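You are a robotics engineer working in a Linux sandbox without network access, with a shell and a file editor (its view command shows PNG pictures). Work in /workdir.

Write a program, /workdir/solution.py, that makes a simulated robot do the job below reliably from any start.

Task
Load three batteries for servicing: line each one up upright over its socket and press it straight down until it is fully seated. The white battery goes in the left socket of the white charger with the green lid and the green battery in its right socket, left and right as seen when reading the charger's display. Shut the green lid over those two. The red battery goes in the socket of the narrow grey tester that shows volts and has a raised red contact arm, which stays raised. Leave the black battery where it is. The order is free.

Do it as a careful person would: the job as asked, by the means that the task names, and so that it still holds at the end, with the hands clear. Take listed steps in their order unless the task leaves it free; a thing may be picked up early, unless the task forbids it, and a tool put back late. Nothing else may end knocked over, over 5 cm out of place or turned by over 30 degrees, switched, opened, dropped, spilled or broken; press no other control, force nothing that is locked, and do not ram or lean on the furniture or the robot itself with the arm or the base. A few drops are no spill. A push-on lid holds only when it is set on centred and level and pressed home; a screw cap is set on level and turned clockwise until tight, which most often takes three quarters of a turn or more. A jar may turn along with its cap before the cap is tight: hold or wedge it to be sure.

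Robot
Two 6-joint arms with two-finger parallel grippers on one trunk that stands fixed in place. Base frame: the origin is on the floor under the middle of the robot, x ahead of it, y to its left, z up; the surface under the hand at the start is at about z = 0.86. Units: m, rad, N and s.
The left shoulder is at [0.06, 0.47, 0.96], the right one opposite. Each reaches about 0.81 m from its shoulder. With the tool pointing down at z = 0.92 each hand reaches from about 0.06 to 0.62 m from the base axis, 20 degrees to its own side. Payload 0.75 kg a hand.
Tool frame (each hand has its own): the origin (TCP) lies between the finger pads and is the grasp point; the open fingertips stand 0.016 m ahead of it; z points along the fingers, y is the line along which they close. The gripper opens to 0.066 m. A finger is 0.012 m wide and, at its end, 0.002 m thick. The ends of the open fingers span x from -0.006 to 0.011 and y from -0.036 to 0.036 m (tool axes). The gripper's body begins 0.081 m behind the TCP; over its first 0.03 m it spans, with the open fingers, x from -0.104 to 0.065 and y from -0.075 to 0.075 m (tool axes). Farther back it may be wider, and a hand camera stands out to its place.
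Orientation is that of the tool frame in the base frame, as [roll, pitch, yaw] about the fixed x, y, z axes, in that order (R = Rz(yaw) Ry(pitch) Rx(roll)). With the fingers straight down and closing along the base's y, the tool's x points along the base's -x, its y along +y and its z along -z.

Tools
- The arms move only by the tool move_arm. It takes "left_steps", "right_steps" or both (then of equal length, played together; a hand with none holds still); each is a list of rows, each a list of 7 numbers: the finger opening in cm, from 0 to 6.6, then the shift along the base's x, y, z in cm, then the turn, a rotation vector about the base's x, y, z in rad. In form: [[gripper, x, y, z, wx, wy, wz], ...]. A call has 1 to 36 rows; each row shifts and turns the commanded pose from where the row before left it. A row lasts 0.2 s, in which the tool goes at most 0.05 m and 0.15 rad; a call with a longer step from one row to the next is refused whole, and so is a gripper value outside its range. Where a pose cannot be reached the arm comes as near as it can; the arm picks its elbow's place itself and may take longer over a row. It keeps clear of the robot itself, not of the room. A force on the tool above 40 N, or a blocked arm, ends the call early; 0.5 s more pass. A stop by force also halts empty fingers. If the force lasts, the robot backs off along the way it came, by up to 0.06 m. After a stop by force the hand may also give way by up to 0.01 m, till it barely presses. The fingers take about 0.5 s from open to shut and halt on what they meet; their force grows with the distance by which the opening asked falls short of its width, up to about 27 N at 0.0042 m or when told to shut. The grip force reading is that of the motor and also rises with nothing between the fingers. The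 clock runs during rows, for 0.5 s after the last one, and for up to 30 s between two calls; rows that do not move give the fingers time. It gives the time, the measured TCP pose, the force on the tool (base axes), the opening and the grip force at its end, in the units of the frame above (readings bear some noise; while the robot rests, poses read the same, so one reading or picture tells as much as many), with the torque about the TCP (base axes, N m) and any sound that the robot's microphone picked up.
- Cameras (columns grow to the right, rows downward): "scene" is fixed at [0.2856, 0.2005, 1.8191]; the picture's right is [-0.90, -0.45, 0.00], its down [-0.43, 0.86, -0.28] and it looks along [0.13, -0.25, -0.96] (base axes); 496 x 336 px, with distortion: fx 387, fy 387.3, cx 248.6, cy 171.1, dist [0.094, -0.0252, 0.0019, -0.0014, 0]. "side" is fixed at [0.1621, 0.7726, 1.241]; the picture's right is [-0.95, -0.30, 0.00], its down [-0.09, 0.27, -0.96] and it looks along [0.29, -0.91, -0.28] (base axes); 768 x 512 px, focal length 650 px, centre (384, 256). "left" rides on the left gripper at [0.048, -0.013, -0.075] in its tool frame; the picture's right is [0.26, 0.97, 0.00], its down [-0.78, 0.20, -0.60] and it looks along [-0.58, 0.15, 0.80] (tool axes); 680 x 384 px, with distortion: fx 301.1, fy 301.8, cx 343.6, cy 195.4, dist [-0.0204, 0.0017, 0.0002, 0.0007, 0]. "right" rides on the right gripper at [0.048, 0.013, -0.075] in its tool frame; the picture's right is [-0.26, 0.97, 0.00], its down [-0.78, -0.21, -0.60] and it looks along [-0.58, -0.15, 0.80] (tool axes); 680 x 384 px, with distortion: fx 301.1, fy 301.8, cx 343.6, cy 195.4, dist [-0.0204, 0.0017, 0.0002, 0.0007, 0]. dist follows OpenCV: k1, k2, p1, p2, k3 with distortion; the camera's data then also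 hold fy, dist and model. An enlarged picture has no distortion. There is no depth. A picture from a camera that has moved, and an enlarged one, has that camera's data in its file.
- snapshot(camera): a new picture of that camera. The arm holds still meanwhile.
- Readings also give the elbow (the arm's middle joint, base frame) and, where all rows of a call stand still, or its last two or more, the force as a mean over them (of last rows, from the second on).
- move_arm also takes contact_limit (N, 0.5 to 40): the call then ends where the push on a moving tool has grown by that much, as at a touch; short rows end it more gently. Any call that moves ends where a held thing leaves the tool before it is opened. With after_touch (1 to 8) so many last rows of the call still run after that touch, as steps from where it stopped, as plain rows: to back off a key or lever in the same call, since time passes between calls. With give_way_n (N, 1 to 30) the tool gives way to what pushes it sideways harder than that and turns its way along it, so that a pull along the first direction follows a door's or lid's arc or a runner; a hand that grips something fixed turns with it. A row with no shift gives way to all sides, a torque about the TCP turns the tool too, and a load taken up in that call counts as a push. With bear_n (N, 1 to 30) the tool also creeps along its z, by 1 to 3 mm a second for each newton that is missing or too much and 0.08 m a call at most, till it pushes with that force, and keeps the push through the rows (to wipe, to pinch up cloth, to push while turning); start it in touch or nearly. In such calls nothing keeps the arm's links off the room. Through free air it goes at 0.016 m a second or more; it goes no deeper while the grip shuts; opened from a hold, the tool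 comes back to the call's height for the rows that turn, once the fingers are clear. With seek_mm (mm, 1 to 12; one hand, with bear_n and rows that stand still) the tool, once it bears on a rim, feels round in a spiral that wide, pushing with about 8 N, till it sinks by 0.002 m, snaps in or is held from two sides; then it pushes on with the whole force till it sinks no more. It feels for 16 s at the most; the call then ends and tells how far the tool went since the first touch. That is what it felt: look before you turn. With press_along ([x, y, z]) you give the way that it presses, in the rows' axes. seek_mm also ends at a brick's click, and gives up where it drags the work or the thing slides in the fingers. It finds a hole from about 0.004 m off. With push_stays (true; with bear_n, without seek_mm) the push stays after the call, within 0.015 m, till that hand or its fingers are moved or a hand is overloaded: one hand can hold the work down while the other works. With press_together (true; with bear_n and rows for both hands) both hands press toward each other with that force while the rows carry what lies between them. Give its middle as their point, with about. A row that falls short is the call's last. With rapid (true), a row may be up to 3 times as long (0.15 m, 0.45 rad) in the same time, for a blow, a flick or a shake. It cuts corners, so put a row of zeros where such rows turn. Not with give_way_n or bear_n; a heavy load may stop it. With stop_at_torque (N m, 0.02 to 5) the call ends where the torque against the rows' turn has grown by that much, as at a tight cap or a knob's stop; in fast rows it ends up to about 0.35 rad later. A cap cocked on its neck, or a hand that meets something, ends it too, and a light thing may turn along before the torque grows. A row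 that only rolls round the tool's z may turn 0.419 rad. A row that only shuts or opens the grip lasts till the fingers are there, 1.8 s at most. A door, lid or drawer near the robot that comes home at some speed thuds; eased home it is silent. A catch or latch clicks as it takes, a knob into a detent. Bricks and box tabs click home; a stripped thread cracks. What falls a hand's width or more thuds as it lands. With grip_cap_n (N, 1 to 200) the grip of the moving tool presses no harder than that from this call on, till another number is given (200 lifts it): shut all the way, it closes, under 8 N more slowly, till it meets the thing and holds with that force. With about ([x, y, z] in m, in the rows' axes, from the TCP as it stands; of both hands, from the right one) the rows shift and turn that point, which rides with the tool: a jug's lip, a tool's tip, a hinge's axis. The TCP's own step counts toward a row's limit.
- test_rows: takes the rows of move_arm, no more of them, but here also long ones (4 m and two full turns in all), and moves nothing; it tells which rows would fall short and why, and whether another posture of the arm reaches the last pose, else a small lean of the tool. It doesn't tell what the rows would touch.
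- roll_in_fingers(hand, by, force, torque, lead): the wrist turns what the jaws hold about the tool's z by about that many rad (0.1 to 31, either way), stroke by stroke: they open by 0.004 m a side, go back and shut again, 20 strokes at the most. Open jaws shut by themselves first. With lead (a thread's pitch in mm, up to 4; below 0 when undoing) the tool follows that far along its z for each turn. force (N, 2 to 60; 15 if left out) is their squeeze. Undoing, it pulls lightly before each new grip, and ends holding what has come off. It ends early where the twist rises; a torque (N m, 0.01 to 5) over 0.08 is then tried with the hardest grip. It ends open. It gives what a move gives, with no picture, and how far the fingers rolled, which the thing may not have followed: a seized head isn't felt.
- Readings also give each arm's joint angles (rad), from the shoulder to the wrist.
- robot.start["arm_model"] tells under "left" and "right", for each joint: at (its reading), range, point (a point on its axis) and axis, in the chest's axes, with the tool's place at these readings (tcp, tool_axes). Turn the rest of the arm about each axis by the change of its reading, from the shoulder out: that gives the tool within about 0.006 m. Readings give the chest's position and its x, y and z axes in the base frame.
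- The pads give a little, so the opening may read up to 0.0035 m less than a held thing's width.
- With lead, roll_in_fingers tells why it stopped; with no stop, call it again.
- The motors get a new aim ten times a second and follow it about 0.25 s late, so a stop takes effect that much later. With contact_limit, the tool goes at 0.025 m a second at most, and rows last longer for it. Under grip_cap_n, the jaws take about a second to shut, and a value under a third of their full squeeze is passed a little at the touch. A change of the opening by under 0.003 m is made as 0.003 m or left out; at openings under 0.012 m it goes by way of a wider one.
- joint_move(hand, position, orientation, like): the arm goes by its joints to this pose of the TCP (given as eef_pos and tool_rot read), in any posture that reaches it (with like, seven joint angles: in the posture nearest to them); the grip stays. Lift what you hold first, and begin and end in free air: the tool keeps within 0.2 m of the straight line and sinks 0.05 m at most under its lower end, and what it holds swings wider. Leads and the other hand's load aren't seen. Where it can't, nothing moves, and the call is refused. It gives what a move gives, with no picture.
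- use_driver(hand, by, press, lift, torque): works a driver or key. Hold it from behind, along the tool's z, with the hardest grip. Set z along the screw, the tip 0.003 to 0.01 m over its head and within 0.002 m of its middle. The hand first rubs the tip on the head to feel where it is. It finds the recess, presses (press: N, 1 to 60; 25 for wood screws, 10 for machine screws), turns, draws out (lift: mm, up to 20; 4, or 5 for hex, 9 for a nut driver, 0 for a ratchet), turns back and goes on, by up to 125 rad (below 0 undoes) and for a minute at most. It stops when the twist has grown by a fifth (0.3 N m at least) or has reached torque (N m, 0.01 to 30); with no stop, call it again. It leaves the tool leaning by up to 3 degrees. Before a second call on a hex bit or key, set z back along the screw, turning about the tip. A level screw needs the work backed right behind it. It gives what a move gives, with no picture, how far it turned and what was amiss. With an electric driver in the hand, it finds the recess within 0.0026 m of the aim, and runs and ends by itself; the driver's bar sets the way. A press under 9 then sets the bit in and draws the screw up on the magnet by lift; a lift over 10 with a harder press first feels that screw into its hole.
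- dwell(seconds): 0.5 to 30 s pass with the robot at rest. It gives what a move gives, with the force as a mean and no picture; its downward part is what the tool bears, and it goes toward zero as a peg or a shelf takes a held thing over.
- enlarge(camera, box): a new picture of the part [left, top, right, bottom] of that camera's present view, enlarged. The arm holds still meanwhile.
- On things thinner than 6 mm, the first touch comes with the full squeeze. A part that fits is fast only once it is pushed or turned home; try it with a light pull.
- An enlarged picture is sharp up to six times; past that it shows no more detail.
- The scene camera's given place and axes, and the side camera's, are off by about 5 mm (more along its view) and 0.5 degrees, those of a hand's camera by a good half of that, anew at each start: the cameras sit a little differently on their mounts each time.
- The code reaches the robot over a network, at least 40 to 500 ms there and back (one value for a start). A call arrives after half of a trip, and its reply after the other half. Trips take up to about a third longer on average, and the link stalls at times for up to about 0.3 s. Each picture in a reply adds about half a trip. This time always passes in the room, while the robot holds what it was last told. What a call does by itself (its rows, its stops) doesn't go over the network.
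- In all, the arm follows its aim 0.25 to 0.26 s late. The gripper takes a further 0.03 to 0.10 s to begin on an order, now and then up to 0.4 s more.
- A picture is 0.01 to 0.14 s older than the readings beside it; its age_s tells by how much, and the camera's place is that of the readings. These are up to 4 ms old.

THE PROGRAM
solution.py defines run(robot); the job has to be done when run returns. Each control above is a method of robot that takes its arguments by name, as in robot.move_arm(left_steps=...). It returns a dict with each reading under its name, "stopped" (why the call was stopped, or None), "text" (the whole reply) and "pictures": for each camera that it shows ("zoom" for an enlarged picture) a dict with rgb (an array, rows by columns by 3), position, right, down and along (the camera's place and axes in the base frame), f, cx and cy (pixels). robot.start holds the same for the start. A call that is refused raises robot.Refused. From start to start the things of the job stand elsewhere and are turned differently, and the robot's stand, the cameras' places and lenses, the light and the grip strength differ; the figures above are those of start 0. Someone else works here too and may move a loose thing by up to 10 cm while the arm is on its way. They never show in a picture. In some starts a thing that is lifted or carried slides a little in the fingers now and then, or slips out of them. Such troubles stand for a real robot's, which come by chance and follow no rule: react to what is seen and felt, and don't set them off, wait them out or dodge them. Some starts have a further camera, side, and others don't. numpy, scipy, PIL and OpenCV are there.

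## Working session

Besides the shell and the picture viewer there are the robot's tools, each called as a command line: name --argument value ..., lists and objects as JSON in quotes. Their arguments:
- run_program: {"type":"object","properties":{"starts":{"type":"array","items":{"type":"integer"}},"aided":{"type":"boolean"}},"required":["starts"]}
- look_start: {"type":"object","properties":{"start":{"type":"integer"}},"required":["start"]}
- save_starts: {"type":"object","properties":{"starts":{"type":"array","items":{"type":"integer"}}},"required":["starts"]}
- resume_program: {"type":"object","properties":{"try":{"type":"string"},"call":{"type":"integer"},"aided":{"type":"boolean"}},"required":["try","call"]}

Start 0 reads:
time_s: 0.0
left_eef_pos: [0.2695, 0.1063, 1.1143]
left_tool_rot: [3.131, -0.007, 3.142]
left_contact_force: [0.7, -0.5, -0.5]
left_torque: [0.01, -0.03, 0.0]
left_finger_gap: 0.066
left_gripper_force: 0.0
left_joint angles: [1.047, 0.253, 0.0, 1.054, 0.002, 1.848, 1.045]
left_elbow: [0.126, 0.3551, 1.2358]
right_eef_pos: [0.2651, -0.1185, 1.1144]
right_tool_rot: [-3.131, -0.005, -3.14]
right_contact_force: [0.2, 0.5, 0.1]
right_torque: [-0.04, 0.03, -0.01]
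right_finger_gap: 0.066
right_gripper_force: 0.1
right_joint angles: [1.044, 0.201, 0.0, 1.127, 0.0, 1.826, 1.042]
right_elbow: [0.1199, -0.3679, 1.2421]
chest position: [-0.0002, -0.0002, 0.9601]
chest axes: [[1.0, 0.0, 0.0], [0.0, 1.0, 0.0], [0.0, 0.0, 1.0]]
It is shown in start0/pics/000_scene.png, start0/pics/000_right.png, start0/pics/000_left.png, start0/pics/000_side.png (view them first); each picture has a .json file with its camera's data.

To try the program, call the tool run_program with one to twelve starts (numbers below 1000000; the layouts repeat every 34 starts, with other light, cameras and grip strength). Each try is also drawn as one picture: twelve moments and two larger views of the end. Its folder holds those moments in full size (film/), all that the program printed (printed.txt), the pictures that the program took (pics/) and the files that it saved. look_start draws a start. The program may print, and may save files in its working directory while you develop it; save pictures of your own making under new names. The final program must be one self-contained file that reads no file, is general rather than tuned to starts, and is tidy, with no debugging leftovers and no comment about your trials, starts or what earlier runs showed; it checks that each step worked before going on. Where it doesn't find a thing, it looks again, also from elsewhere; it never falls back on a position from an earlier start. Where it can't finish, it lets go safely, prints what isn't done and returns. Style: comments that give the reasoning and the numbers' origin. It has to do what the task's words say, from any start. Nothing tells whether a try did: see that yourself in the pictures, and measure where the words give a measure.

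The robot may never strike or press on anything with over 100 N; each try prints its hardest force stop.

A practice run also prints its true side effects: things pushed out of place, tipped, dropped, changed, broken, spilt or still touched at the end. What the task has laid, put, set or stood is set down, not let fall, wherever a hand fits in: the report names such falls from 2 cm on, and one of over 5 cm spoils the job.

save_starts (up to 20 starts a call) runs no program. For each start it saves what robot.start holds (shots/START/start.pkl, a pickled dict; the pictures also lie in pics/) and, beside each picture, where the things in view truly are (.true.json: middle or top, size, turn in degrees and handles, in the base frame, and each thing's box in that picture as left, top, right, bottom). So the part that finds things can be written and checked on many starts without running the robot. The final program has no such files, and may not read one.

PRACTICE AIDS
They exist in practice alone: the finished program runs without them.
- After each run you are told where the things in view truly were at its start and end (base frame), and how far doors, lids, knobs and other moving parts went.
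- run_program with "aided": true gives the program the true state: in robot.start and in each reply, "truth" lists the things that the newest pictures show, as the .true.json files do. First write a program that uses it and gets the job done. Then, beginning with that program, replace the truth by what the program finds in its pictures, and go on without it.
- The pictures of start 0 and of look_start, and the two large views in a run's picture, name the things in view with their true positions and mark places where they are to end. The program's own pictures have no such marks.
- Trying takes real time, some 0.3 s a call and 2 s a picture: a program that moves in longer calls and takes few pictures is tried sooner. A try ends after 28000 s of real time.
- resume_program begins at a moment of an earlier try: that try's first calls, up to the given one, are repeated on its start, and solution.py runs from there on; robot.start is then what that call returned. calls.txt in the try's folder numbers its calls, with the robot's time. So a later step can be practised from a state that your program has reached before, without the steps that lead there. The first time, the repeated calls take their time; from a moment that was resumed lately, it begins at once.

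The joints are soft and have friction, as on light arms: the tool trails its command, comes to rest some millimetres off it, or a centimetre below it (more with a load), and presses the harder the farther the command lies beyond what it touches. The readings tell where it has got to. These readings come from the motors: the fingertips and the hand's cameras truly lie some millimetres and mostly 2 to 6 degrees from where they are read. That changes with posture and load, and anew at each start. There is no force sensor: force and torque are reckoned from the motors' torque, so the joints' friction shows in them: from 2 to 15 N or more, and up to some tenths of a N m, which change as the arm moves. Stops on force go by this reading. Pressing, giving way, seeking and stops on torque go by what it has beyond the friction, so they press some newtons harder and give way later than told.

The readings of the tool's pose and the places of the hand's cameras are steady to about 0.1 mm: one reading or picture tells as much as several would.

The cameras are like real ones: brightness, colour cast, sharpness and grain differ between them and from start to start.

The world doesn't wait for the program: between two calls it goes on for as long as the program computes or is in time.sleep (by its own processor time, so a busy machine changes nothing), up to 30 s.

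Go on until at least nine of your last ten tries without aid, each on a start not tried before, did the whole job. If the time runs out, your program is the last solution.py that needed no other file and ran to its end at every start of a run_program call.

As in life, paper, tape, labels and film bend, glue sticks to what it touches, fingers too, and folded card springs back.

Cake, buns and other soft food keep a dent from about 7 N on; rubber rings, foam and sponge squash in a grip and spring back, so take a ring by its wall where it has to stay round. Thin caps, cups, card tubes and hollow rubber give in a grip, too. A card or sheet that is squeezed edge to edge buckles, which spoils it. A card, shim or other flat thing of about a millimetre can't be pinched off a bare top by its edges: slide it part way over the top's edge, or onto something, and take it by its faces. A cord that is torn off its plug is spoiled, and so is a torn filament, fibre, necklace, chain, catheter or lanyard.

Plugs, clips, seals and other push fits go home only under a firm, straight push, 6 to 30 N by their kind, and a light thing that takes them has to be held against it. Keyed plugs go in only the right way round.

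```bash
cd /workdir; ls -laR . | head -50; cat start0/pics/*.json; nproc; free -g; python3 -c "import numpy, scipy, cv2, PIL; print(numpy.__version__, scipy.__version__, cv2.__version__, PIL.__version__)"; python3 --version; pip list 2>/dev/null
```

```text
.:
total 16
drwxr-xr-x  4 agent agent 4096 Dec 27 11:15 .
drwxr-xr-x 22 root  root  4096 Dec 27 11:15 ..
drwxr-xr-x  2 agent agent 4096 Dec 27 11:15 pics
drwxr-xr-x  3 agent agent 4096 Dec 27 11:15 start0

./pics:
total 8
drwxr-xr-x 2 agent agent 4096 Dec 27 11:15 .
drwxr-xr-x 4 agent agent 4096 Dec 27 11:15 ..

./start0:
total 12
drwxr-xr-x 3 agent agent 4096 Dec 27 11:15 .
drwxr-xr-x 4 agent agent 4096 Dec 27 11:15 ..
drwxr-xr-x 2 agent agent 4096 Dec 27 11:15 pics

./start0/pics:
total 1584
drwxr-xr-x 2 agent agent   4096 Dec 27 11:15 .
drwxr-xr-x 3 agent agent   4096 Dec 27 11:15 ..
-rw-r--r-- 1 agent agent    276 Jan  1  1970 000_left.json
-rw-r--r-- 1 agent agent 320106 Jan  1  1970 000_left.png
-rw-r--r-- 1 agent agent    276 Jan  1  1970 000_right.json
-rw-r--r-- 1 agent agent 386830 Jan  1  1970 000_right.png
-rw-r--r-- 1 agent agent    276 Jan  1  1970 000_scene.json
-rw-r--r-- 1 agent agent 290732 Jan  1  1970 000_scene.png
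-rw-r--r-- 1 agent agent    197 Jan  1  1970 000_side.json
-rw-r--r-- 1 agent agent 590706 Jan  1  1970 000_side.png
{"position": [0.2214, 0.0929, 1.1898], "right": [-0.2549, 0.9668, 0.0115], "down": [0.7799, 0.1986, 0.5936], "along": [0.5716, 0.1604, -0.8047], "f": 301.1, "cx": 343.6, "cy": 195.4, "fy": 301.8, "dist": [-0.0204, 0.0017, 0.0002, 0.0007, 0], "model": "radial", "age_s": 0.045}{"position": [0.2175, -0.1045, 1.189], "right": [0.2554, 0.9668, -0.0126], "down": [0.779, -0.1981, 0.595], "along": [0.5728, -0.1618, -0.8037], "f": 301.1, "cx": 343.6, "cy": 195.4, "fy": 301.8, "dist": [-0.0204, 0.0017, 0.0002, 0.0007, 0], "model": "radial", "age_s": 0.041}{"position": [0.2856, 0.2005, 1.8191], "right": [-0.8955, -0.4451, 0.0], "down": [-0.4268, 0.8586, -0.2841], "along": [0.1265, -0.2544, -0.9588], "f": 387.0, "cx": 248.6, "cy": 171.1, "fy": 387.3, "dist": [0.094, -0.0252, 0.0019, -0.0014, 0], "model": "radial", "age_s": 0.08}{"position": [0.1621, 0.7726, 1.241], "right": [-0.953, -0.3031, 0.0], "down": [-0.0854, 0.2684, -0.9595], "along": [0.2908, -0.9144, -0.2816], "f": 650.1, "cx": 384.0, "cy": 256.0, "age_s": 0.073}2
               total        used        free      shared  buff/cache   available
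Mem:               3           0           3           0           0           3
Swap:              0           0           0
2.3.5 1.16.1 4.12.0 12.3.0
Python 3.13.15
```

View /workdir/start0/pics/000_scene.png

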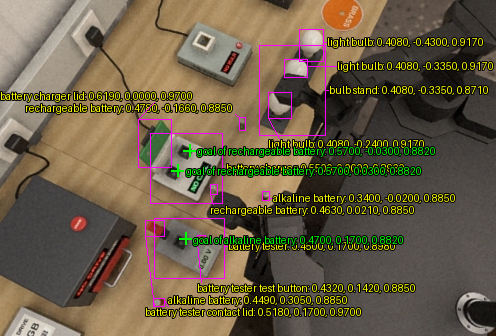

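View /workdir/start0/pics/000_right.png

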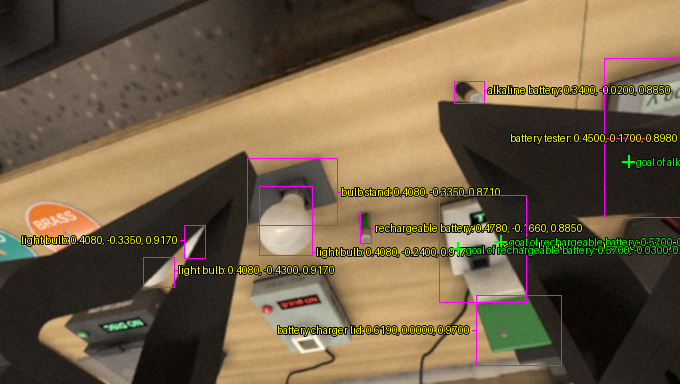

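View /workdir/start0/pics/000_left.png

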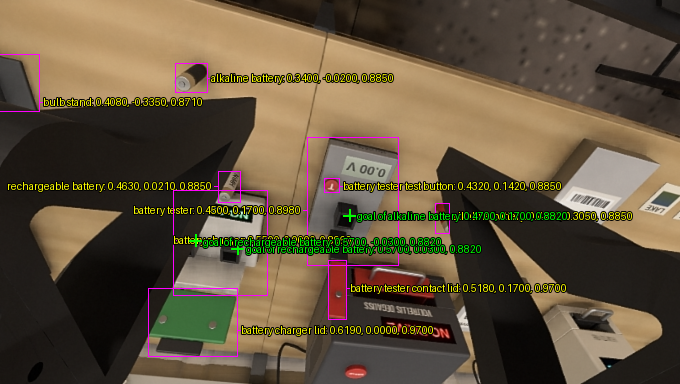

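View /workdir/start0/pics/000_side.png

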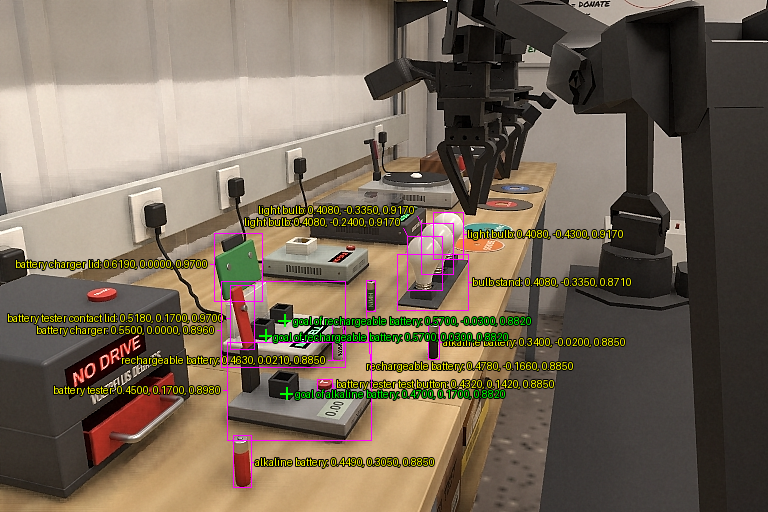

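save_starts --starts '[0,1,2,3,4,5,6,7,8,9,10,11,12,13,14,15,16,17,18,19]'

```text
shots/0: start.pkl, pics/000_scene.true.json, pics/000_right.true.json, pics/000_left.true.json, pics/000_side.true.json
shots/1: start.pkl, pics/000_scene.true.json, pics/000_right.true.json, pics/000_left.true.json, pics/000_side.true.json
shots/2: start.pkl, pics/000_scene.true.json, pics/000_right.true.json, pics/000_left.true.json, pics/000_side.true.json
shots/3: start.pkl, pics/000_scene.true.json, pics/000_right.true.json, pics/000_left.true.json, pics/000_side.true.json
shots/4: start.pkl, pics/000_scene.true.json, pics/000_right.true.json, pics/000_left.true.json, pics/000_side.true.json
shots/5: start.pkl, pics/000_scene.true.json, pics/000_right.true.json, pics/000_left.true.json, pics/000_side.true.json
shots/6: start.pkl, pics/000_scene.true.json, pics/000_right.true.json, pics/000_left.true.json, pics/000_side.true.json
shots/7: start.pkl, pics/000_scene.true.json, pics/000_right.true.json, pics/000_left.true.json, pics/000_side.true.json
shots/8: start.pkl, pics/000_scene.true.json, pics/000_right.true.json, pics/000_left.true.json, pics/000_side.true.json
shots/9: start.pkl, pics/000_scene.true.json, pics/000_right.true.json, pics/000_left.true.json, pics/000_side.true.json
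shots/10: start.pkl, pics/000_scene.true.json, pics/000_right.true.json, pics/000_left.true.json, pics/000_side.true.json
shots/11: start.pkl, pics/000_scene.true.json, pics/000_right.true.json, pics/000_left.true.json, pics/000_side.true.json
shots/12: start.pkl, pics/000_scene.true.json, pics/000_right.true.json, pics/000_left.true.json, pics/000_side.true.json
shots/13: start.pkl, pics/000_scene.true.json, pics/000_right.true.json, pics/000_left.true.json, pics/000_side.true.json
shots/14: start.pkl, pics/000_scene.true.json, pics/000_right.true.json, pics/000_left.true.json, pics/000_side.true.json
shots/15: start.pkl, pics/000_scene.true.json, pics/000_right.true.json, pics/000_left.true.json, pics/000_side.true.json
shots/16: start.pkl, pics/000_scene.true.json, pics/000_right.true.json, pics/000_left.true.json, pics/000_side.true.json
shots/17: start.pkl, pics/000_scene.true.json, pics/000_right.true.json, pics/000_left.true.json, pics/000_side.true.json
shots/18: start.pkl, pics/000_scene.true.json, pics/000_right.true.json, pics/000_left.true.json, pics/000_side.true.json
shots/19: start.pkl, pics/000_scene.true.json, pics/000_right.true.json, pics/000_left.true.json, pics/000_side.true.json
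```

```bash
cd /workdir; ls -la shots/0 shots/0/pics; cat shots/0/pics/000_scene.true.json; echo; cat shots/0/pics/000_left.true.json; python3 - <<'E'
import pickle
d=pickle.load(open('shots/0/start.pkl','rb'))
for k,v in d.items():
    if k=='pictures':
        for c,p in v.items(): print(c,{a:(b.shape if hasattr(b,'shape') else b) for a,b in p.items()})
    else: print(k,repr(v))
E
```

```text
shots/0:
total 3188
drwxr-xr-x  3 agent agent    4096 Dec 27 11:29 .
drwxr-xr-x 22 agent agent    4096 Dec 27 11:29 ..
drwxr-xr-x  2 agent agent    4096 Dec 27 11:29 pics
-rw-r--r--  1 agent agent 3251719 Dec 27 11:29 start.pkl

shots/0/pics:
total 1584
drwxr-xr-x 2 agent agent   4096 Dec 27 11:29 .
drwxr-xr-x 3 agent agent   4096 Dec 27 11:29 ..
-rw-r--r-- 1 agent agent    276 Jan  1  1970 000_left.json
-rw-r--r-- 1 agent agent 314556 Jan  1  1970 000_left.png
-rw-r--r-- 1 agent agent   2664 Jan  1  1970 000_left.true.json
-rw-r--r-- 1 agent agent    276 Jan  1  1970 000_right.json
-rw-r--r-- 1 agent agent 393122 Jan  1  1970 000_right.png
-rw-r--r-- 1 agent agent   2667 Jan  1  1970 000_right.true.json
-rw-r--r-- 1 agent agent    276 Jan  1  1970 000_scene.json
-rw-r--r-- 1 agent agent 279542 Jan  1  1970 000_scene.png
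-rw-r--r-- 1 agent agent   2779 Jan  1  1970 000_scene.true.json
-rw-r--r-- 1 agent agent    197 Jan  1  1970 000_side.json
-rw-r--r-- 1 agent agent 586402 Jan  1  1970 000_side.png
-rw-r--r-- 1 agent agent   2785 Jan  1  1970 000_side.true.json
{"time_s": 0.0, "things": [{"name": "rechargeable battery", "centre": [0.463, 0.021, 0.885], "size": [0.014, 0.013, 0.05], "yaw": -122.0, "tilt": 0, "foot_top_z": [0.86, 0.91], "box": [210, 184, 217, 194]}, {"name": "battery charger first well", "top": [0.57, 0.03, 0.882], "size": [0.018, 0.018], "yaw": -90.0}, {"name": "rechargeable battery", "centre": [0.478, -0.166, 0.885], "size": [0.014, 0.013, 0.05], "yaw": -158.0, "tilt": 0, "foot_top_z": [0.86, 0.91], "box": [239, 117, 245, 130]}, {"name": "battery charger second well", "top": [0.57, -0.03, 0.882], "size": [0.018, 0.018], "yaw": -90.0}, {"name": "battery charger lid", "centre": [0.619, 0.0, 0.97], "handles": [[0.626, 0.0, 1.008]], "moves": "turns", "axis": [0.0, 1.0, 0.0], "pivot": [0.612, 0.0, 0.936], "now": 100.2, "shut_open": [0.0, 105.0], "box": [138, 119, 171, 167]}, {"name": "alkaline battery", "centre": [0.449, 0.305, 0.885], "size": [0.014, 0.013, 0.05], "yaw": 50.0, "tilt": 0, "foot_top_z": [0.86, 0.91], "box": [153, 298, 164, 306]}, {"name": "battery tester well", "top": [0.47, 0.17, 0.882], "size": [0.018, 0.018], "yaw": -90.0}, {"name": "light bulb", "centre": [0.408, -0.24, 0.917], "size": [0.058, 0.055, 0.105], "yaw": 90.0, "tilt": 0, "foot_top_z": [0.865, 0.97], "box": [268, 92, 291, 118]}, {"name": "alkaline battery", "centre": [0.34, -0.02, 0.885], "size": [0.014, 0.013, 0.05], "yaw": 90.0, "tilt": 0, "foot_top_z": [0.86, 0.91], "box": [262, 191, 269, 200]}, {"name": "battery tester test button", "centre": [0.432, 0.142, 0.885], "handles": [[0.432, 0.142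, 0.888]], "moves": "slides", "axis": [0.0, 0.0, -1.0], "now": -0.0, "shut_open": [0.0, 0.003], "box": [197, 235, 205, 243]}, {"name": "battery tester contact lid", "centre": [0.518, 0.17, 0.97], "handles": [[0.523, 0.17, 1.001]], "moves": "turns", "axis": [0.0, 1.0, 0.0], "pivot": [0.512, 0.17, 0.939], "now": 100.1, "shut_open": [0.0, 105.0], "box": [145, 220, 164, 236]}, {"name": "battery tester", "centre": [0.45, 0.17, 0.898], "size": [0.085, 0.14, 0.076], "yaw": -90.0, "tilt": 0, "foot_top_z": [0.86, 0.936], "box": [154, 218, 224, 278]}, {"name": "light bulb", "centre": [0.408, -0.335, 0.917], "size": [0.058, 0.055, 0.105], "yaw": 90.0, "tilt": 0, "foot_top_z": [0.865, 0.97], "box": [284, 59, 307, 77]}, {"name": "bulb stand", "centre": [0.408, -0.335, 0.871], "size": [0.28, 0.07, 0.022], "yaw": -90.0, "tilt": 0, "foot_top_z": [0.86, 0.882], "box": [259, 45, 325, 135]}, {"name": "light bulb", "centre": [0.408, -0.43, 0.917], "size": [0.058, 0.055, 0.105], "yaw": 90.0, "tilt": 0, "foot_top_z": [0.865, 0.97], "box": [299, 29, 323, 61]}, {"name": "battery charger", "centre": [0.55, 0.0, 0.896], "size": [0.13, 0.13, 0.073], "yaw": -90.0, "tilt": 0, "foot_top_z": [0.86, 0.933], "box": [150, 133, 222, 203]}]}
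{"time_s": 0.0, "things": [{"name": "rechargeable battery", "centre": [0.463, 0.021, 0.885], "size": [0.014, 0.013, 0.05], "yaw": -122.0, "tilt": 0, "foot_top_z": [0.86, 0.91], "box": [218, 171, 240, 202]}, {"name": "battery charger first well", "top": [0.57, 0.03, 0.882], "size": [0.018, 0.018], "yaw": -90.0}, {"name": "rechargeable battery", "centre": [0.478, -0.166, 0.885], "size": [0.014, 0.013, 0.05], "yaw": -158.0, "tilt": 0, "foot_top_z": [0.86, 0.91]}, {"name": "battery charger second well", "top": [0.57, -0.03, 0.882], "size": [0.018, 0.018], "yaw": -90.0}, {"name": "battery charger lid", "centre": [0.619, 0.0, 0.97], "handles": [[0.626, 0.0, 1.008]], "moves": "turns", "axis": [0.0, 1.0, 0.0], "pivot": [0.612, 0.0, 0.936], "now": 100.2, "shut_open": [0.0, 105.0], "box": [148, 288, 237, 356]}, {"name": "alkaline battery", "centre": [0.449, 0.305, 0.885], "size": [0.014, 0.013, 0.05], "yaw": 50.0, "tilt": 0, "foot_top_z": [0.86, 0.91], "box": [435, 203, 449, 233]}, {"name": "battery tester well", "top": [0.47, 0.17, 0.882], "size": [0.018, 0.018], "yaw": -90.0}, {"name": "light bulb", "centre": [0.408, -0.24, 0.917], "size": [0.058, 0.055, 0.105], "yaw": 90.0, "tilt": 0, "foot_top_z": [0.865, 0.97]}, {"name": "alkaline battery", "centre": [0.34, -0.02, 0.885], "size": [0.014, 0.013, 0.05], "yaw": 90.0, "tilt": 0, "foot_top_z": [0.86, 0.91], "box": [175, 63, 207, 92]}, {"name": "battery tester test button", "centre": [0.432, 0.142, 0.885], "handles": [[0.432, 0.142, 0.888]], "moves": "slides", "axis": [0.0, 0.0, -1.0], "now": -0.0, "shut_open": [0.0, 0.003], "box": [324, 178, 339, 192]}, {"name": "battery tester contact lid", "centre": [0.518, 0.17, 0.97], "handles": [[0.523, 0.17, 1.001]], "moves": "turns", "axis": [0.0, 1.0, 0.0], "pivot": [0.512, 0.17, 0.939], "now":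 100.1, "shut_open": [0.0, 105.0], "box": [328, 260, 346, 319]}, {"name": "battery tester", "centre": [0.45, 0.17, 0.898], "size": [0.085, 0.14, 0.076], "yaw": -90.0, "tilt": 0, "foot_top_z": [0.86, 0.936], "box": [307, 137, 398, 265]}, {"name": "light bulb", "centre": [0.408, -0.335, 0.917], "size": [0.058, 0.055, 0.105], "yaw": 90.0, "tilt": 0, "foot_top_z": [0.865, 0.97]}, {"name": "bulb stand", "centre": [0.408, -0.335, 0.871], "size": [0.28, 0.07, 0.022], "yaw": -90.0, "tilt": 0, "foot_top_z": [0.86, 0.882], "box": [-4, 54, 39, 111]}, {"name": "light bulb", "centre": [0.408, -0.43, 0.917], "size": [0.058, 0.055, 0.105], "yaw": 90.0, "tilt": 0, "foot_top_z": [0.865, 0.97]}, {"name": "battery charger", "centre": [0.55, 0.0, 0.896], "size": [0.13, 0.13, 0.073], "yaw": -90.0, "tilt": 0, "foot_top_z": [0.86, 0.933], "box": [173, 190, 267, 295]}]}stopped None
text 'time_s: 0.0\nleft_eef_pos: [0.2695, 0.1063, 1.1143]\nleft_tool_rot: [3.131, -0.007, 3.142]\nleft_contact_force: [0.7, -0.5, -0.5]\nleft_torque: [0.01, -0.03, 0.0]\nleft_finger_gap: 0.066\nleft_gripper_force: 0.0\nleft_joint angles: [1.047, 0.253, 0.0, 1.054, 0.002, 1.848, 1.045]\nleft_elbow: [0.126, 0.3551, 1.2358]\nright_eef_pos: [0.2651, -0.1185, 1.1144]\nright_tool_rot: [-3.131, -0.005, -3.14]\nright_contact_force: [0.2, 0.5, 0.1]\nright_torque: [-0.04, 0.03, -0.01]\nright_finger_gap: 0.066\nright_gripper_force: 0.1\nright_joint angles: [1.044, 0.201, 0.0, 1.127, 0.0, 1.826, 1.042]\nright_elbow: [0.1199, -0.3679, 1.2421]\nchest position: [-0.0002, -0.0002, 0.9601]\nchest axes: [[1.0, 0.0, 0.0], [0.0, 1.0, 0.0], [0.0, 0.0, 1.0]]'
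time_s 0.0
left_eef_pos [0.2695, 0.1063, 1.1143]
left_tool_rot [3.131, -0.007, 3.142]
left_contact_force [0.7, -0.5, -0.5]
left_torque [0.01, -0.03, 0.0]
left_finger_gap 0.066
left_gripper_force 0.0
left_joint angles [1.047, 0.253, 0.0, 1.054, 0.002, 1.848, 1.045]
left_elbow [0.126, 0.3551, 1.2358]
right_eef_pos [0.2651, -0.1185, 1.1144]
right_tool_rot [-3.131, -0.005, -3.14]
right_contact_force [0.2, 0.5, 0.1]
right_torque [-0.04, 0.03, -0.01]
right_finger_gap 0.066
right_gripper_force 0.1
right_joint angles [1.044, 0.201, 0.0, 1.127, 0.0, 1.826, 1.042]
right_elbow [0.1199, -0.3679, 1.2421]
chest position [-0.0002, -0.0002, 0.9601]
chest axes [[1.0, 0.0, 0.0], [0.0, 1.0, 0.0], [0.0, 0.0, 1.0]]
scene {'position': (3,), 'right': (3,), 'down': (3,), 'along': (3,), 'f': 387.0, 'cx': 248.6, 'cy': 171.1, 'fy': 387.3, 'dist': (5,), 'model': 'radial', 'age_s': 0.08, 'rgb': (336, 496, 3)}
right {'position': (3,), 'right': (3,), 'down': (3,), 'along': (3,), 'f': 301.1, 'cx': 343.6, 'cy': 195.4, 'fy': 301.8, 'dist': (5,), 'model': 'radial', 'age_s': 0.041, 'rgb': (384, 680, 3)}
left {'position': (3,), 'right': (3,), 'down': (3,), 'along': (3,), 'f': 301.1, 'cx': 343.6, 'cy': 195.4, 'fy': 301.8, 'dist': (5,), 'model': 'radial', 'age_s': 0.045, 'rgb': (384, 680, 3)}
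side {'position': (3,), 'right': (3,), 'down': (3,), 'along': (3,), 'f': 650.1, 'cx': 384.0, 'cy': 256.0, 'age_s': 0.073, 'rgb': (512, 768, 3)}
arm_model {'left': {'at': [1.0472, 0.25272, 0.0, 1.05366, 0.00105, 1.84848, 1.04598], 'range': [[-3.05433, 3.05433], [-1.81514, 1.22173], [0.0, 0.0], [0.03491, 3.10669], [-3.05433, 3.05433], [-1.8326, 2.19911], [-3.05433, 3.05433]], 'point': [[0.06, 0.47, -0.0481], [0.06, 0.47, 0.0], [0.06, 0.47, 0.0], [0.1263, 0.3551, 0.2756], [0.2229, 0.1879, 0.3279], [0.2711, 0.1044, 0.354], [0.2704, 0.1055, 0.2493]], 'axis': [[0.0, 0.0, -1.0], [0.866, 0.5001, 0.0], [0.0, 0.0, 0.0], [0.866, 0.5001, 0.0], [-0.4827, 0.8359, -0.2614], [0.8661, 0.4998, -0.001], [0.0075, -0.011, 0.9999]], 'slides': [False, False, False, False, False, False, False], 'tcp': [0.2697, 0.1065, 0.1543], 'tool_axes': [[-1.0, 0.0005, 0.0067], [0.0006, 0.9999, 0.011], [-0.0067, 0.011, -0.9999]]}, 'right': {'at': [1.04301, 0.20106, 0.0, 1.12678, -0.00035, 1.82631, 1.04109], 'range': [[-3.05433, 3.05433], [-1.81514, 1.22173], [0.0, 0.0], [0.03491, 3.10669], [-3.05433, 3.05433], [-1.8326, 2.19911], [-3.05433, 3.05433]], 'point': [[0.06, -0.47, -0.048], [0.06, -0.47, 0.0], [0.06, -0.47, 0.0], [0.1195, -0.3678, 0.2821], [0.2173, -0.2001, 0.3302], [0.2662, -0.1163, 0.3543], [0.2655, -0.1174, 0.2495]], 'axis': [[0.0, 0.0, 1.0], [-0.864, 0.5036, 0.0], [0.0, 0.0, 0.0], [-0.864, 0.5036, 0.0], [0.4888, 0.8386, 0.2406], [-0.8639, 0.5036, -0.0003], [-0.006, -0.0109, -0.9999]], 'slides': [False, False, False, False, False, False, False], 'tcp': [0.265, -0.1185, 0.1545], 'tool_axes': [[-1.0, -0.001, 0.0053], [-0.0011, 0.9999, -0.0109], [-0.0053, -0.0109, -0.9999]]}}
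```

save_starts --starts '[20,21,22,23,24,25,26,27,28,29,30,31,32,33]'

```text
shots/20: start.pkl, pics/000_scene.true.json, pics/000_right.true.json, pics/000_left.true.json, pics/000_side.true.json
shots/21: start.pkl, pics/000_scene.true.json, pics/000_right.true.json, pics/000_left.true.json, pics/000_side.true.json
shots/22: start.pkl, pics/000_scene.true.json, pics/000_right.true.json, pics/000_left.true.json, pics/000_side.true.json
shots/23: start.pkl, pics/000_scene.true.json, pics/000_right.true.json, pics/000_left.true.json, pics/000_side.true.json
shots/24: start.pkl, pics/000_scene.true.json, pics/000_right.true.json, pics/000_left.true.json, pics/000_side.true.json
shots/25: start.pkl, pics/000_scene.true.json, pics/000_right.true.json, pics/000_left.true.json, pics/000_side.true.json
shots/26: start.pkl, pics/000_scene.true.json, pics/000_right.true.json, pics/000_left.true.json, pics/000_side.true.json
shots/27: start.pkl, pics/000_scene.true.json, pics/000_right.true.json, pics/000_left.true.json, pics/000_side.true.json
shots/28: start.pkl, pics/000_scene.true.json, pics/000_right.true.json, pics/000_left.true.json, pics/000_side.true.json
shots/29: start.pkl, pics/000_scene.true.json, pics/000_right.true.json, pics/000_left.true.json, pics/000_side.true.json
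shots/30: start.pkl, pics/000_scene.true.json, pics/000_right.true.json, pics/000_left.true.json, pics/000_side.true.json
shots/31: start.pkl, pics/000_scene.true.json, pics/000_right.true.json, pics/000_left.true.json, pics/000_side.true.json
shots/32: start.pkl, pics/000_scene.true.json, pics/000_right.true.json, pics/000_left.true.json, pics/000_side.true.json
shots/33: start.pkl, pics/000_scene.true.json, pics/000_right.true.json, pics/000_left.true.json, pics/000_side.true.json
```

```bash
cd /workdir; cat > lay.py <<'E'
import json,pickle,glob,sys,os
for s in sorted(int(x) for x in os.listdir('shots')):
    d=pickle.load(open(f'shots/{s}/start.pkl','rb'))
    th={}
    out=[]
    seen=set()
    for f in sorted(glob.glob(f'shots/{s}/pics/*.true.json')):
        for t in json.load(open(f))['things']:
            p=t.get('centre',t.get('top'))
            key=(t['name'],tuple(p))
            if key in seen: continue
            seen.add(key); out.append(t)
    print('==',s,list(d['pictures']),d['left_eef_pos'],d['right_eef_pos'],d['chest position'], d['pictures']['scene']['position'], d['pictures']['scene']['f'])
    for t in sorted(out,key=lambda t:t['name']):
        if 'bulb' in t['name'] and 'stand' not in t['name']: continue
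        if 'button' in t['name']: continue
        print('   ',t['name'],t.get('centre',t.get('top')),t.get('size',''),t.get('yaw',''),t.get('now',''),t.get('pivot',''))
E
python3 lay.py | head -220
```

```text
== 0 ['scene', 'right', 'left', 'side'] [0.2695, 0.1063, 1.1143] [0.2651, -0.1185, 1.1144] [-0.0002, -0.0002, 0.9601] [0.2856 0.2005 1.8191] 387.0
    alkaline battery [0.449, 0.305, 0.885] [0.014, 0.013, 0.05] 50.0  
    alkaline battery [0.34, -0.02, 0.885] [0.014, 0.013, 0.05] 90.0  
    battery charger [0.55, 0.0, 0.896] [0.13, 0.13, 0.073] -90.0  
    battery charger first well [0.57, 0.03, 0.882] [0.018, 0.018] -90.0  
    battery charger lid [0.619, 0.0, 0.97]   100.2 [0.612, 0.0, 0.936]
    battery charger second well [0.57, -0.03, 0.882] [0.018, 0.018] -90.0  
    battery tester [0.45, 0.17, 0.898] [0.085, 0.14, 0.076] -90.0  
    battery tester contact lid [0.518, 0.17, 0.97]   100.1 [0.512, 0.17, 0.939]
    battery tester well [0.47, 0.17, 0.882] [0.018, 0.018] -90.0  
    bulb stand [0.408, -0.335, 0.871] [0.28, 0.07, 0.022] -90.0  
    rechargeable battery [0.463, 0.021, 0.885] [0.014, 0.013, 0.05] -122.0  
    rechargeable battery [0.478, -0.166, 0.885] [0.014, 0.013, 0.05] -158.0  
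== 1 ['scene', 'right', 'left', 'side'] [0.307, 0.1769, 1.1139] [0.2767, -0.0892, 1.115] [-0.0, 0.0001, 0.9598] [0.5763 0.0564 1.851 ] 428.3
    alkaline battery [0.469, 0.338, 0.885] [0.014, 0.013, 0.05] 104.0  
    alkaline battery [0.34, -0.02, 0.885] [0.014, 0.013, 0.05] 90.0  
    battery charger [0.55, 0.0, 0.896] [0.13, 0.13, 0.073] -90.0  
    battery charger first well [0.57, 0.03, 0.882] [0.018, 0.018] -90.0  
    battery charger lid [0.619, 0.0, 0.97]   100.2 [0.612, 0.0, 0.936]
    battery charger second well [0.57, -0.03, 0.882] [0.018, 0.018] -90.0  
    battery tester [0.45, 0.17, 0.898] [0.085, 0.14, 0.076] -90.0  
    battery tester contact lid [0.518, 0.17, 0.97]   100.1 [0.512, 0.17, 0.939]
    battery tester well [0.47, 0.17, 0.882] [0.018, 0.018] -90.0  
    bulb stand [0.408, -0.335, 0.871] [0.28, 0.07, 0.022] -90.0  
    rechargeable battery [0.438, 0.026, 0.885] [0.014, 0.013, 0.05] 162.0  
    rechargeable battery [0.388, -0.128, 0.885] [0.014, 0.013, 0.05] -116.0  
== 2 ['scene', 'right', 'left', 'side'] [0.2721, 0.1008, 1.1139] [0.3006, -0.1875, 1.1156] [0.0, 0.0, 0.96] [0.2913 0.1063 1.8501] 400.6
    alkaline battery [0.462, 0.267, 0.885] [0.014, 0.013, 0.05] -17.0  
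    alkaline battery [0.34, -0.12, 0.885] [0.014, 0.013, 0.05] 90.0  
    battery charger [0.55, -0.1, 0.896] [0.13, 0.13, 0.073] -90.0  
    battery charger first well [0.57, -0.07, 0.882] [0.018, 0.018] -90.0  
    battery charger lid [0.619, -0.1, 0.97]   100.2 [0.612, -0.1, 0.936]
    battery charger second well [0.57, -0.13, 0.882] [0.018, 0.018] -90.0  
    battery tester [0.45, 0.07, 0.898] [0.085, 0.14, 0.076] -90.0  
    battery tester contact lid [0.518, 0.07, 0.97]   100.1 [0.512, 0.07, 0.939]
    battery tester well [0.47, 0.07, 0.882] [0.018, 0.018] -90.0  
    bulb stand [0.408, -0.435, 0.871] [0.28, 0.07, 0.022] -90.0  
    hard drive [0.378, 0.385, 0.873] [0.101, 0.147, 0.026] -90.0  
    rechargeable battery [0.384, -0.022, 0.885] [0.014, 0.013, 0.05] 78.0  
    rechargeable battery [0.449, -0.168, 0.885] [0.014, 0.013, 0.05] -72.0  
== 3 ['scene', 'right', 'left', 'side'] [0.2586, 0.1323, 1.1146] [0.276, -0.0893, 1.114] [-0.0, 0.0002, 0.96] [0.4834 0.0081 1.8055] 417.7
    alkaline battery [0.454, 0.233, 0.885] [0.014, 0.013, 0.05] 77.0  
    alkaline battery [0.34, -0.07, 0.885] [0.014, 0.013, 0.05] 90.0  
    battery charger [0.55, -0.05, 0.896] [0.13, 0.13, 0.073] -90.0  
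    battery charger first well [0.57, -0.02, 0.882] [0.018, 0.018] -90.0  
    battery charger lid [0.619, -0.05, 0.97]   100.2 [0.612, -0.05, 0.936]
    battery charger second well [0.57, -0.08, 0.882] [0.018, 0.018] -90.0  
    battery tester [0.45, 0.12, 0.898] [0.085, 0.14, 0.076] -90.0  
    battery tester contact lid [0.518, 0.12, 0.97]   100.1 [0.512, 0.12, 0.939]
    battery tester well [0.47, 0.12, 0.882] [0.018, 0.018] -90.0  
    bulb stand [0.408, -0.385, 0.871] [0.28, 0.07, 0.022] -90.0  
    hard drive [0.378, 0.435, 0.873] [0.101, 0.147, 0.026] -90.0  
    rechargeable battery [0.461, 0.029, 0.885] [0.014, 0.013, 0.05] -23.0  
    rechargeable battery [0.484, -0.17, 0.885] [0.014, 0.013, 0.05] 39.0  
== 4 ['scene', 'right', 'left', 'side'] [0.2808, 0.073, 1.1138] [0.3177, -0.2731, 1.1163] [0.0002, -0.0001, 0.96] [ 0.3464 -0.2029  1.8257] 420.3
    alkaline battery [0.359, 0.09, 0.885] [0.014, 0.013, 0.05] -163.0  
    alkaline battery [0.34, -0.17, 0.885] [0.014, 0.013, 0.05] 90.0  
    battery charger [0.55, -0.15, 0.896] [0.13, 0.13, 0.073] -90.0  
    battery charger first well [0.57, -0.12, 0.882] [0.018, 0.018] -90.0  
    battery charger lid [0.619, -0.15, 0.97]   100.2 [0.612, -0.15, 0.936]
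    battery charger second well [0.57, -0.18, 0.882] [0.018, 0.018] -90.0  
    battery tester [0.45, 0.02, 0.898] [0.085, 0.14, 0.076] -90.0  
    battery tester contact lid [0.518, 0.02, 0.97]   100.1 [0.512, 0.02, 0.939]
    battery tester well [0.47, 0.02, 0.882] [0.018, 0.018] -90.0  
    bulb stand [0.408, -0.485, 0.871] [0.28, 0.07, 0.022] -90.0  
    hard drive [0.378, 0.335, 0.873] [0.101, 0.147, 0.026] -90.0  
    rechargeable battery [0.39, -0.131, 0.885] [0.014, 0.013, 0.05] -97.0  
    rechargeable battery [0.373, -0.258, 0.885] [0.014, 0.013, 0.05] -144.0  
== 5 ['scene', 'right', 'left', 'side'] [0.3091, 0.1746, 1.1153] [0.2763, -0.089, 1.1141] [-0.0, -0.0, 0.9599] [0.26   0.2917 1.8029] 446.2
    alkaline battery [0.5, 0.254, 0.885] [0.014, 0.013, 0.05] -140.0  
    alkaline battery [0.34, -0.02, 0.885] [0.014, 0.013, 0.05] 90.0  
    battery charger [0.55, 0.0, 0.896] [0.13, 0.13, 0.073] -90.0  
    battery charger first well [0.57, 0.03, 0.882] [0.018, 0.018] -90.0  
    battery charger lid [0.619, 0.0, 0.97]   100.2 [0.612, 0.0, 0.936]
    battery charger second well [0.57, -0.03, 0.882] [0.018, 0.018] -90.0  
    battery tester [0.45, 0.17, 0.898] [0.085, 0.14, 0.076] -90.0  
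    battery tester contact lid [0.518, 0.17, 0.97]   100.1 [0.512, 0.17, 0.939]
    battery tester well [0.47, 0.17, 0.882] [0.018, 0.018] -90.0  
    bulb stand [0.408, -0.335, 0.871] [0.28, 0.07, 0.022] -90.0  
    rechargeable battery [0.457, 0.023, 0.885] [0.014, 0.013, 0.05] -178.0  
    rechargeable battery [0.378, -0.053, 0.885] [0.014, 0.013, 0.05] 53.0  
== 6 ['scene', 'right', 'left', 'side'] [0.2838, 0.0606, 1.1143] [0.3116, -0.1682, 1.1146] [-0.0002, -0.0, 0.96] [ 0.6087 -0.0491  1.8293] 376.2
    alkaline battery [0.486, 0.226, 0.885] [0.014, 0.013, 0.05] -114.0  
    alkaline battery [0.34, -0.17, 0.885] [0.014, 0.013, 0.05] 90.0  
    battery charger [0.55, -0.15, 0.896] [0.13, 0.13, 0.073] -90.0  
    battery charger first well [0.57, -0.12, 0.882] [0.018, 0.018] -90.0  
    battery charger lid [0.619, -0.15, 0.97]   100.2 [0.612, -0.15, 0.936]
    battery charger second well [0.57, -0.18, 0.882] [0.018, 0.018] -90.0  
    battery tester [0.45, 0.02, 0.898] [0.085, 0.14, 0.076] -90.0  
    battery tester contact lid [0.518, 0.02, 0.97]   100.1 [0.512, 0.02, 0.939]
    battery tester well [0.47, 0.02, 0.882] [0.018, 0.018] -90.0  
    hard drive [0.378, 0.335, 0.873] [0.101, 0.147, 0.026] -90.0  
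    rechargeable battery [0.372, -0.094, 0.885] [0.014, 0.013, 0.05] 34.0  
    rechargeable battery [0.371, -0.219, 0.885] [0.014, 0.013, 0.05] -73.0  
== 7 ['scene', 'right', 'left', 'side'] [0.267, 0.1136, 1.114] [0.3151, -0.1611, 1.1146] [-0.0001, -0.0001, 0.96] [ 0.6149 -0.0515  1.7915] 414.9
    alkaline battery [0.432, 0.217, 0.885] [0.014, 0.013, 0.05] -142.0  
    alkaline battery [0.34, -0.07, 0.885] [0.014, 0.013, 0.05] 90.0  
    battery charger [0.55, -0.05, 0.896] [0.13, 0.13, 0.073] -90.0  
    battery charger first well [0.57, -0.02, 0.882] [0.018, 0.018] -90.0  
    battery charger lid [0.619, -0.05, 0.97]   100.2 [0.612, -0.05, 0.936]
    battery charger second well [0.57, -0.08, 0.882] [0.018, 0.018] -90.0  
    battery tester [0.45, 0.12, 0.898] [0.085, 0.14, 0.076] -90.0  
    battery tester contact lid [0.518, 0.12, 0.97]   100.1 [0.512, 0.12, 0.939]
    battery tester well [0.47, 0.12, 0.882] [0.018, 0.018] -90.0  
    bulb stand [0.408, -0.385, 0.871] [0.28, 0.07, 0.022] -90.0  
    rechargeable battery [0.439, -0.029, 0.885] [0.014, 0.013, 0.05] 90.0  
    rechargeable battery [0.464, -0.237, 0.885] [0.014, 0.013, 0.05] 96.0  
== 8 ['scene', 'right', 'left', 'side'] [0.2844, 0.0584, 1.1137] [0.2632, -0.1209, 1.1148] [-0.0001, -0.0, 0.9599] [0.381  0.0212 1.8171] 446.2
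    alkaline battery [0.379, 0.141, 0.885] [0.014, 0.013, 0.05] 17.0  
    alkaline battery [0.34, -0.12, 0.885] [0.014, 0.013, 0.05] 90.0  
    battery charger [0.55, -0.1, 0.896] [0.13, 0.13, 0.073] -90.0  
    battery charger first well [0.57, -0.07, 0.882] [0.018, 0.018] -90.0  
    battery charger lid [0.619, -0.1, 0.97]   100.2 [0.612, -0.1, 0.936]
    battery charger second well [0.57, -0.13, 0.882] [0.018, 0.018] -90.0  
    battery tester [0.45, 0.07, 0.898] [0.085, 0.14, 0.076] -90.0  
    battery tester contact lid [0.518, 0.07, 0.97]   100.1 [0.512, 0.07, 0.939]
    battery tester well [0.47, 0.07, 0.882] [0.018, 0.018] -90.0  
    hard drive [0.378, 0.385, 0.873] [0.101, 0.147, 0.026] -90.0  
    rechargeable battery [0.452, -0.053, 0.885] [0.014, 0.013, 0.05] -154.0  
    rechargeable battery [0.406, -0.25, 0.885] [0.014, 0.013, 0.05] 178.0  
== 9 ['scene', 'right', 'left', 'side'] [0.306, 0.1778, 1.1153] [0.2636, -0.1219, 1.1149] [-0.0, 0.0, 0.9601] [0.5603 0.2604 1.8344] 403.6
    alkaline battery [0.375, 0.332, 0.885] [0.014, 0.013, 0.05] 77.0  
    alkaline battery [0.34, -0.07, 0.885] [0.014, 0.013, 0.05] 90.0  
    battery charger [0.55, -0.05, 0.896] [0.13, 0.13, 0.073] -90.0  
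    battery charger first well [0.57, -0.02, 0.882] [0.018, 0.018] -90.0  
    battery charger lid [0.619, -0.05, 0.97]   100.2 [0.612, -0.05, 0.936]
    battery charger second well [0.57, -0.08, 0.882] [0.018, 0.018] -90.0  
    battery tester [0.45, 0.12, 0.898] [0.085, 0.14, 0.076] -90.0  
    battery tester contact lid [0.518, 0.12, 0.97]   100.1 [0.512, 0.12, 0.939]
    battery tester well [0.47, 0.12, 0.882] [0.018, 0.018] -90.0  
    hard drive [0.378, 0.435, 0.873] [0.101, 0.147, 0.026] -90.0  
    rechargeable battery [0.365, 0.02, 0.885] [0.014, 0.013, 0.05] 99.0  
    rechargeable battery [0.454, -0.111, 0.885] [0.014, 0.013, 0.05] -179.0  
== 10 ['scene', 'right', 'left', 'side'] [0.2686, 0.1109, 1.1142] [0.2729, -0.0985, 1.114] [-0.0001, -0.0001, 0.9599] [ 0.2858 -0.056   1.8361] 323.0
    alkaline battery [0.361, 0.249, 0.885] [0.014, 0.013, 0.05] 6.0  
    alkaline battery [0.34, -0.07, 0.885] [0.014, 0.013, 0.05] 90.0  
    battery charger [0.55, -0.05, 0.896] [0.13, 0.13, 0.073] -90.0  
    battery charger first well [0.57, -0.02, 0.882] [0.018, 0.018] -90.0  
    battery charger lid [0.619, -0.05, 0.97]   100.2 [0.612, -0.05, 0.936]
    battery charger second well [0.57, -0.08, 0.882] [0.018, 0.018] -90.0  
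    battery tester [0.45, 0.12, 0.898] [0.085, 0.14, 0.076] -90.0  
    battery tester contact lid [0.518, 0.12, 0.97]   100.1 [0.512, 0.12, 0.939]
    battery tester well [0.47, 0.12, 0.882] [0.018, 0.018] -90.0  
    bulb stand [0.408, -0.385, 0.871] [0.28, 0.07, 0.022] -90.0  
    rechargeable battery [0.358, -0.021, 0.885] [0.014, 0.013, 0.05] 37.0  
    rechargeable battery [0.411, -0.22, 0.885] [0.014, 0.013, 0.05] 21.0  
== 11 ['scene', 'right', 'left', 'side'] [0.284, 0.0617, 1.1133] [0.3356, -0.25, 1.1156] [-0.0, 0.0, 0.9601] [ 0.6708 -0.2291  1.7639] 418.1
    alkaline battery [0.515, 0.092, 0.885] [0.014, 0.013, 0.05] 108.0  
    alkaline battery [0.39, -0.17, 0.885] [0.014, 0.013, 0.05] 90.0  
    battery charger [0.6, -0.15, 0.896] [0.13, 0.13, 0.073] -90.0  
    battery charger first well [0.62, -0.12, 0.882] [0.018, 0.018] -90.0  
    battery charger lid [0.669, -0.15, 0.97]   100.2 [0.662, -0.15, 0.936]
    battery charger second well [0.62, -0.18, 0.882] [0.018, 0.018] -90.0  
    battery tester [0.5, 0.02, 0.898] [0.085, 0.14, 0.076] -90.0  
    battery tester contact lid [0.568, 0.02, 0.97]   100.1 [0.562, 0.02, 0.939]
    battery tester well [0.52, 0.02, 0.882] [0.018, 0.018] -90.0  
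    bulb stand [0.458, -0.485, 0.871] [0.28, 0.07, 0.022] -90.0  
    hard drive [0.428, 0.335, 0.873] [0.101, 0.147, 0.026] -90.0  
    rechargeable battery [0.495, -0.096, 0.885] [0.014, 0.013, 0.05] -3.0  
    rechargeable battery [0.501, -0.314, 0.885] [0.014, 0.013, 0.05] 24.0  
== 12 ['scene', 'right', 'left', 'side'] [0.3124, 0.1679, 1.1153] [0.2729, -0.0989, 1.1148] [0.0, -0.0001, 0.9598] [ 0.3408 -0.2421  1.7933] 446.2
    alkaline battery [0.482, 0.217, 0.885] [0.014, 0.013, 0.05] 112.0  
    alkaline battery [0.34, -0.07, 0.885] [0.014, 0.013, 0.05] 90.0  
    battery charger [0.55, -0.05, 0.896] [0.13, 0.13, 0.073] -90.0  
    battery charger first well [0.57, -0.02, 0.882] [0.018, 0.018] -90.0  
    battery charger lid [0.619, -0.05, 0.97]   100.2 [0.612, -0.05, 0.936]
    battery charger second well [0.57, -0.08, 0.882] [0.018, 0.018] -90.0  
    battery tester [0.45, 0.12, 0.898] [0.085, 0.14, 0.076] -90.0  
    battery tester contact lid [0.518, 0.12, 0.97]   100.1 [0.512, 0.12, 0.939]
    battery tester well [0.47, 0.12, 0.882] [0.018, 0.018] -90.0  
    bulb stand [0.408, -0.385, 0.871] [0.28, 0.07, 0.022] -90.0  
    hard drive [0.378, 0.435, 0.873] [0.101, 0.147, 0.026] -90.0  
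    rechargeable battery [0.366, 0.037, 0.885] [0.014, 0.013, 0.05] -4.0  
    rechargeable battery [0.437, -0.147, 0.885] [0.014, 0.013, 0.05] -131.0  
== 13 ['scene', 'right', 'left', 'side'] [0.2826, 0.0651, 1.1134] [0.2877, -0.207, 1.1156] [-0.0002, -0.0001, 0.96] [0.4441 0.0121 1.8244] 412.4
    alkaline battery [0.495, 0.176, 0.885] [0.014, 0.013, 0.05] 14.0  
    alkaline battery [0.39, -0.17, 0.885] [0.014, 0.013, 0.05] 90.0  
    battery charger [0.6, -0.15, 0.896] [0.13, 0.13, 0.073] -90.0  
    battery charger first well [0.62, -0.12, 0.882] [0.018, 0.018] -90.0  
    battery charger lid [0.669, -0.15, 0.97]   100.2 [0.662, -0.15, 0.936]
    battery charger second well [0.62, -0.18, 0.882] [0.018, 0.018] -90.0  
    battery tester [0.5, 0.02, 0.898] [0.085, 0.14, 0.076] -90.0  
    battery tester contact lid [0.568, 0.02, 0.97]   100.1 [0.562, 0.02, 0.939]
    battery tester well [0.52, 0.02, 0.882] [0.018, 0.018] -90.0  
    bulb stand [0.458, -0.485, 0.871] [0.28, 0.07, 0.022] -90.0  
    hard drive [0.428, 0.335, 0.873] [0.101, 0.147, 0.026] -90.0  
    rechargeable battery [0.508, -0.131, 0.885] [0.014, 0.013, 0.05] 180.0  
    rechargeable battery [0.462, -0.296, 0.885] [0.014, 0.013, 0.05] 89.0  
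== 14 ['scene', 'right', 'left', 'side'] [0.2709, 0.1059, 1.114] [0.3142, -0.164, 1.1151] [-0.0001, 0.0001, 0.9597] [ 0.451  -0.0528  1.848 ] 365.8
    alkaline battery [0.471, 0.184, 0.885] [0.014, 0.013, 0.05] -53.0  
    alkaline battery [0.34, -0.12, 0.885] [0.014, 0.013, 0.05] 90.0  
    battery charger [0.55, -0.1, 0.896] [0.13, 0.13, 0.073] -90.0  
    battery charger first well [0.57, -0.07, 0.882] [0.018, 0.018] -90.0  
    battery charger lid [0.619, -0.1, 0.97]   100.2 [0.612, -0.1, 0.936]
    battery charger second well [0.57, -0.13, 0.882] [0.018, 0.018] -90.0  
    battery tester [0.45, 0.07, 0.898] [0.085, 0.14, 0.076] -90.0  
    battery tester contact lid [0.518, 0.07, 0.97]   100.1 [0.512, 0.07, 0.939]
    battery tester well [0.47, 0.07, 0.882] [0.018, 0.018] -90.0  
    bulb stand [0.408, -0.435, 0.871] [0.28, 0.07, 0.022] -90.0  
    hard drive [0.378, 0.385, 0.873] [0.101, 0.147, 0.026] -90.0  
    rechargeable battery [0.465, -0.004, 0.885] [0.014, 0.013, 0.05] -108.0  
    rechargeable battery [0.364, -0.15, 0.885] [0.014, 0.013, 0.05] -170.0  
== 15 ['scene', 'right', 'left', 'side'] [0.2827, 0.0663, 1.1131] [0.2857, -0.2095, 1.1601] [-0.0, -0.0001, 0.9602] [0.4523 0.0101 1.8635] 345.2
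    alkaline battery [0.483, 0.226, 0.885] [0.014, 0.013, 0.05] -10.0  
    alkaline battery [0.34, -0.17, 0.885] [0.014, 0.013, 0.05] 90.0  
    battery charger [0.55, -0.15, 0.896] [0.13, 0.13, 0.073] -90.0  
    battery charger first well [0.57, -0.12, 0.882] [0.018, 0.018] -90.0  
    battery charger lid [0.619, -0.15, 0.97]   100.2 [0.612, -0.15, 0.936]
    battery charger second well [0.57, -0.18, 0.882] [0.018, 0.018] -90.0  
    battery tester [0.45, 0.02, 0.898] [0.085, 0.14, 0.076] -90.0  
    battery tester contact lid [0.518, 0.02, 0.97]   100.1 [0.512, 0.02, 0.939]
    battery tester well [0.47, 0.02, 0.882] [0.018, 0.018] -90.0  
    hard drive [0.378, 0.335, 0.873] [0.101, 0.147, 0.026] -90.0  
    rechargeable battery [0.364, -0.08, 0.885] [0.014, 0.013, 0.05] -48.0  
    rechargeable battery [0.438, -0.223, 0.885] [0.014, 0.013, 0.05] 25.0  
== 16 ['scene', 'right', 'left', 'side'] [0.26, 0.1295, 1.1147] [0.2778, -0.0838, 1.1141] [0.0, -0.0, 0.96] [0.4215 0.1846 1.8339] 431.2
    alkaline battery [0.378, 0.247, 0.885] [0.014, 0.013, 0.05] -85.0  
    alkaline battery [0.34, -0.02, 0.885] [0.014, 0.013, 0.05] 90.0  
    battery charger [0.55, 0.0, 0.896] [0.13, 0.13, 0.073] -90.0  
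    battery charger first well [0.57, 0.03, 0.882] [0.018, 0.018] -90.0  Traceback (most recent call last):
  File "/workdir/lay.py", line 17, in <module>
    print('   ',t['name'],t.get('centre',t.get('top')),t.get('size',''),t.get('yaw',''),t.get('now',''),t.get('pivot',''))
    ~~~~~^^^^^^^^^^^^^^^^^^^^^^^^^^^^^^^^^^^^^^^^^^^^^^^^^^^^^^^^^^^^^^^^^^^^^^^^^^^^^^^^^^^^^^^^^^^^^^^^^^^^^^^^^^^^^^^^^
BrokenPipeError: [Errno 32] Broken pipe
```

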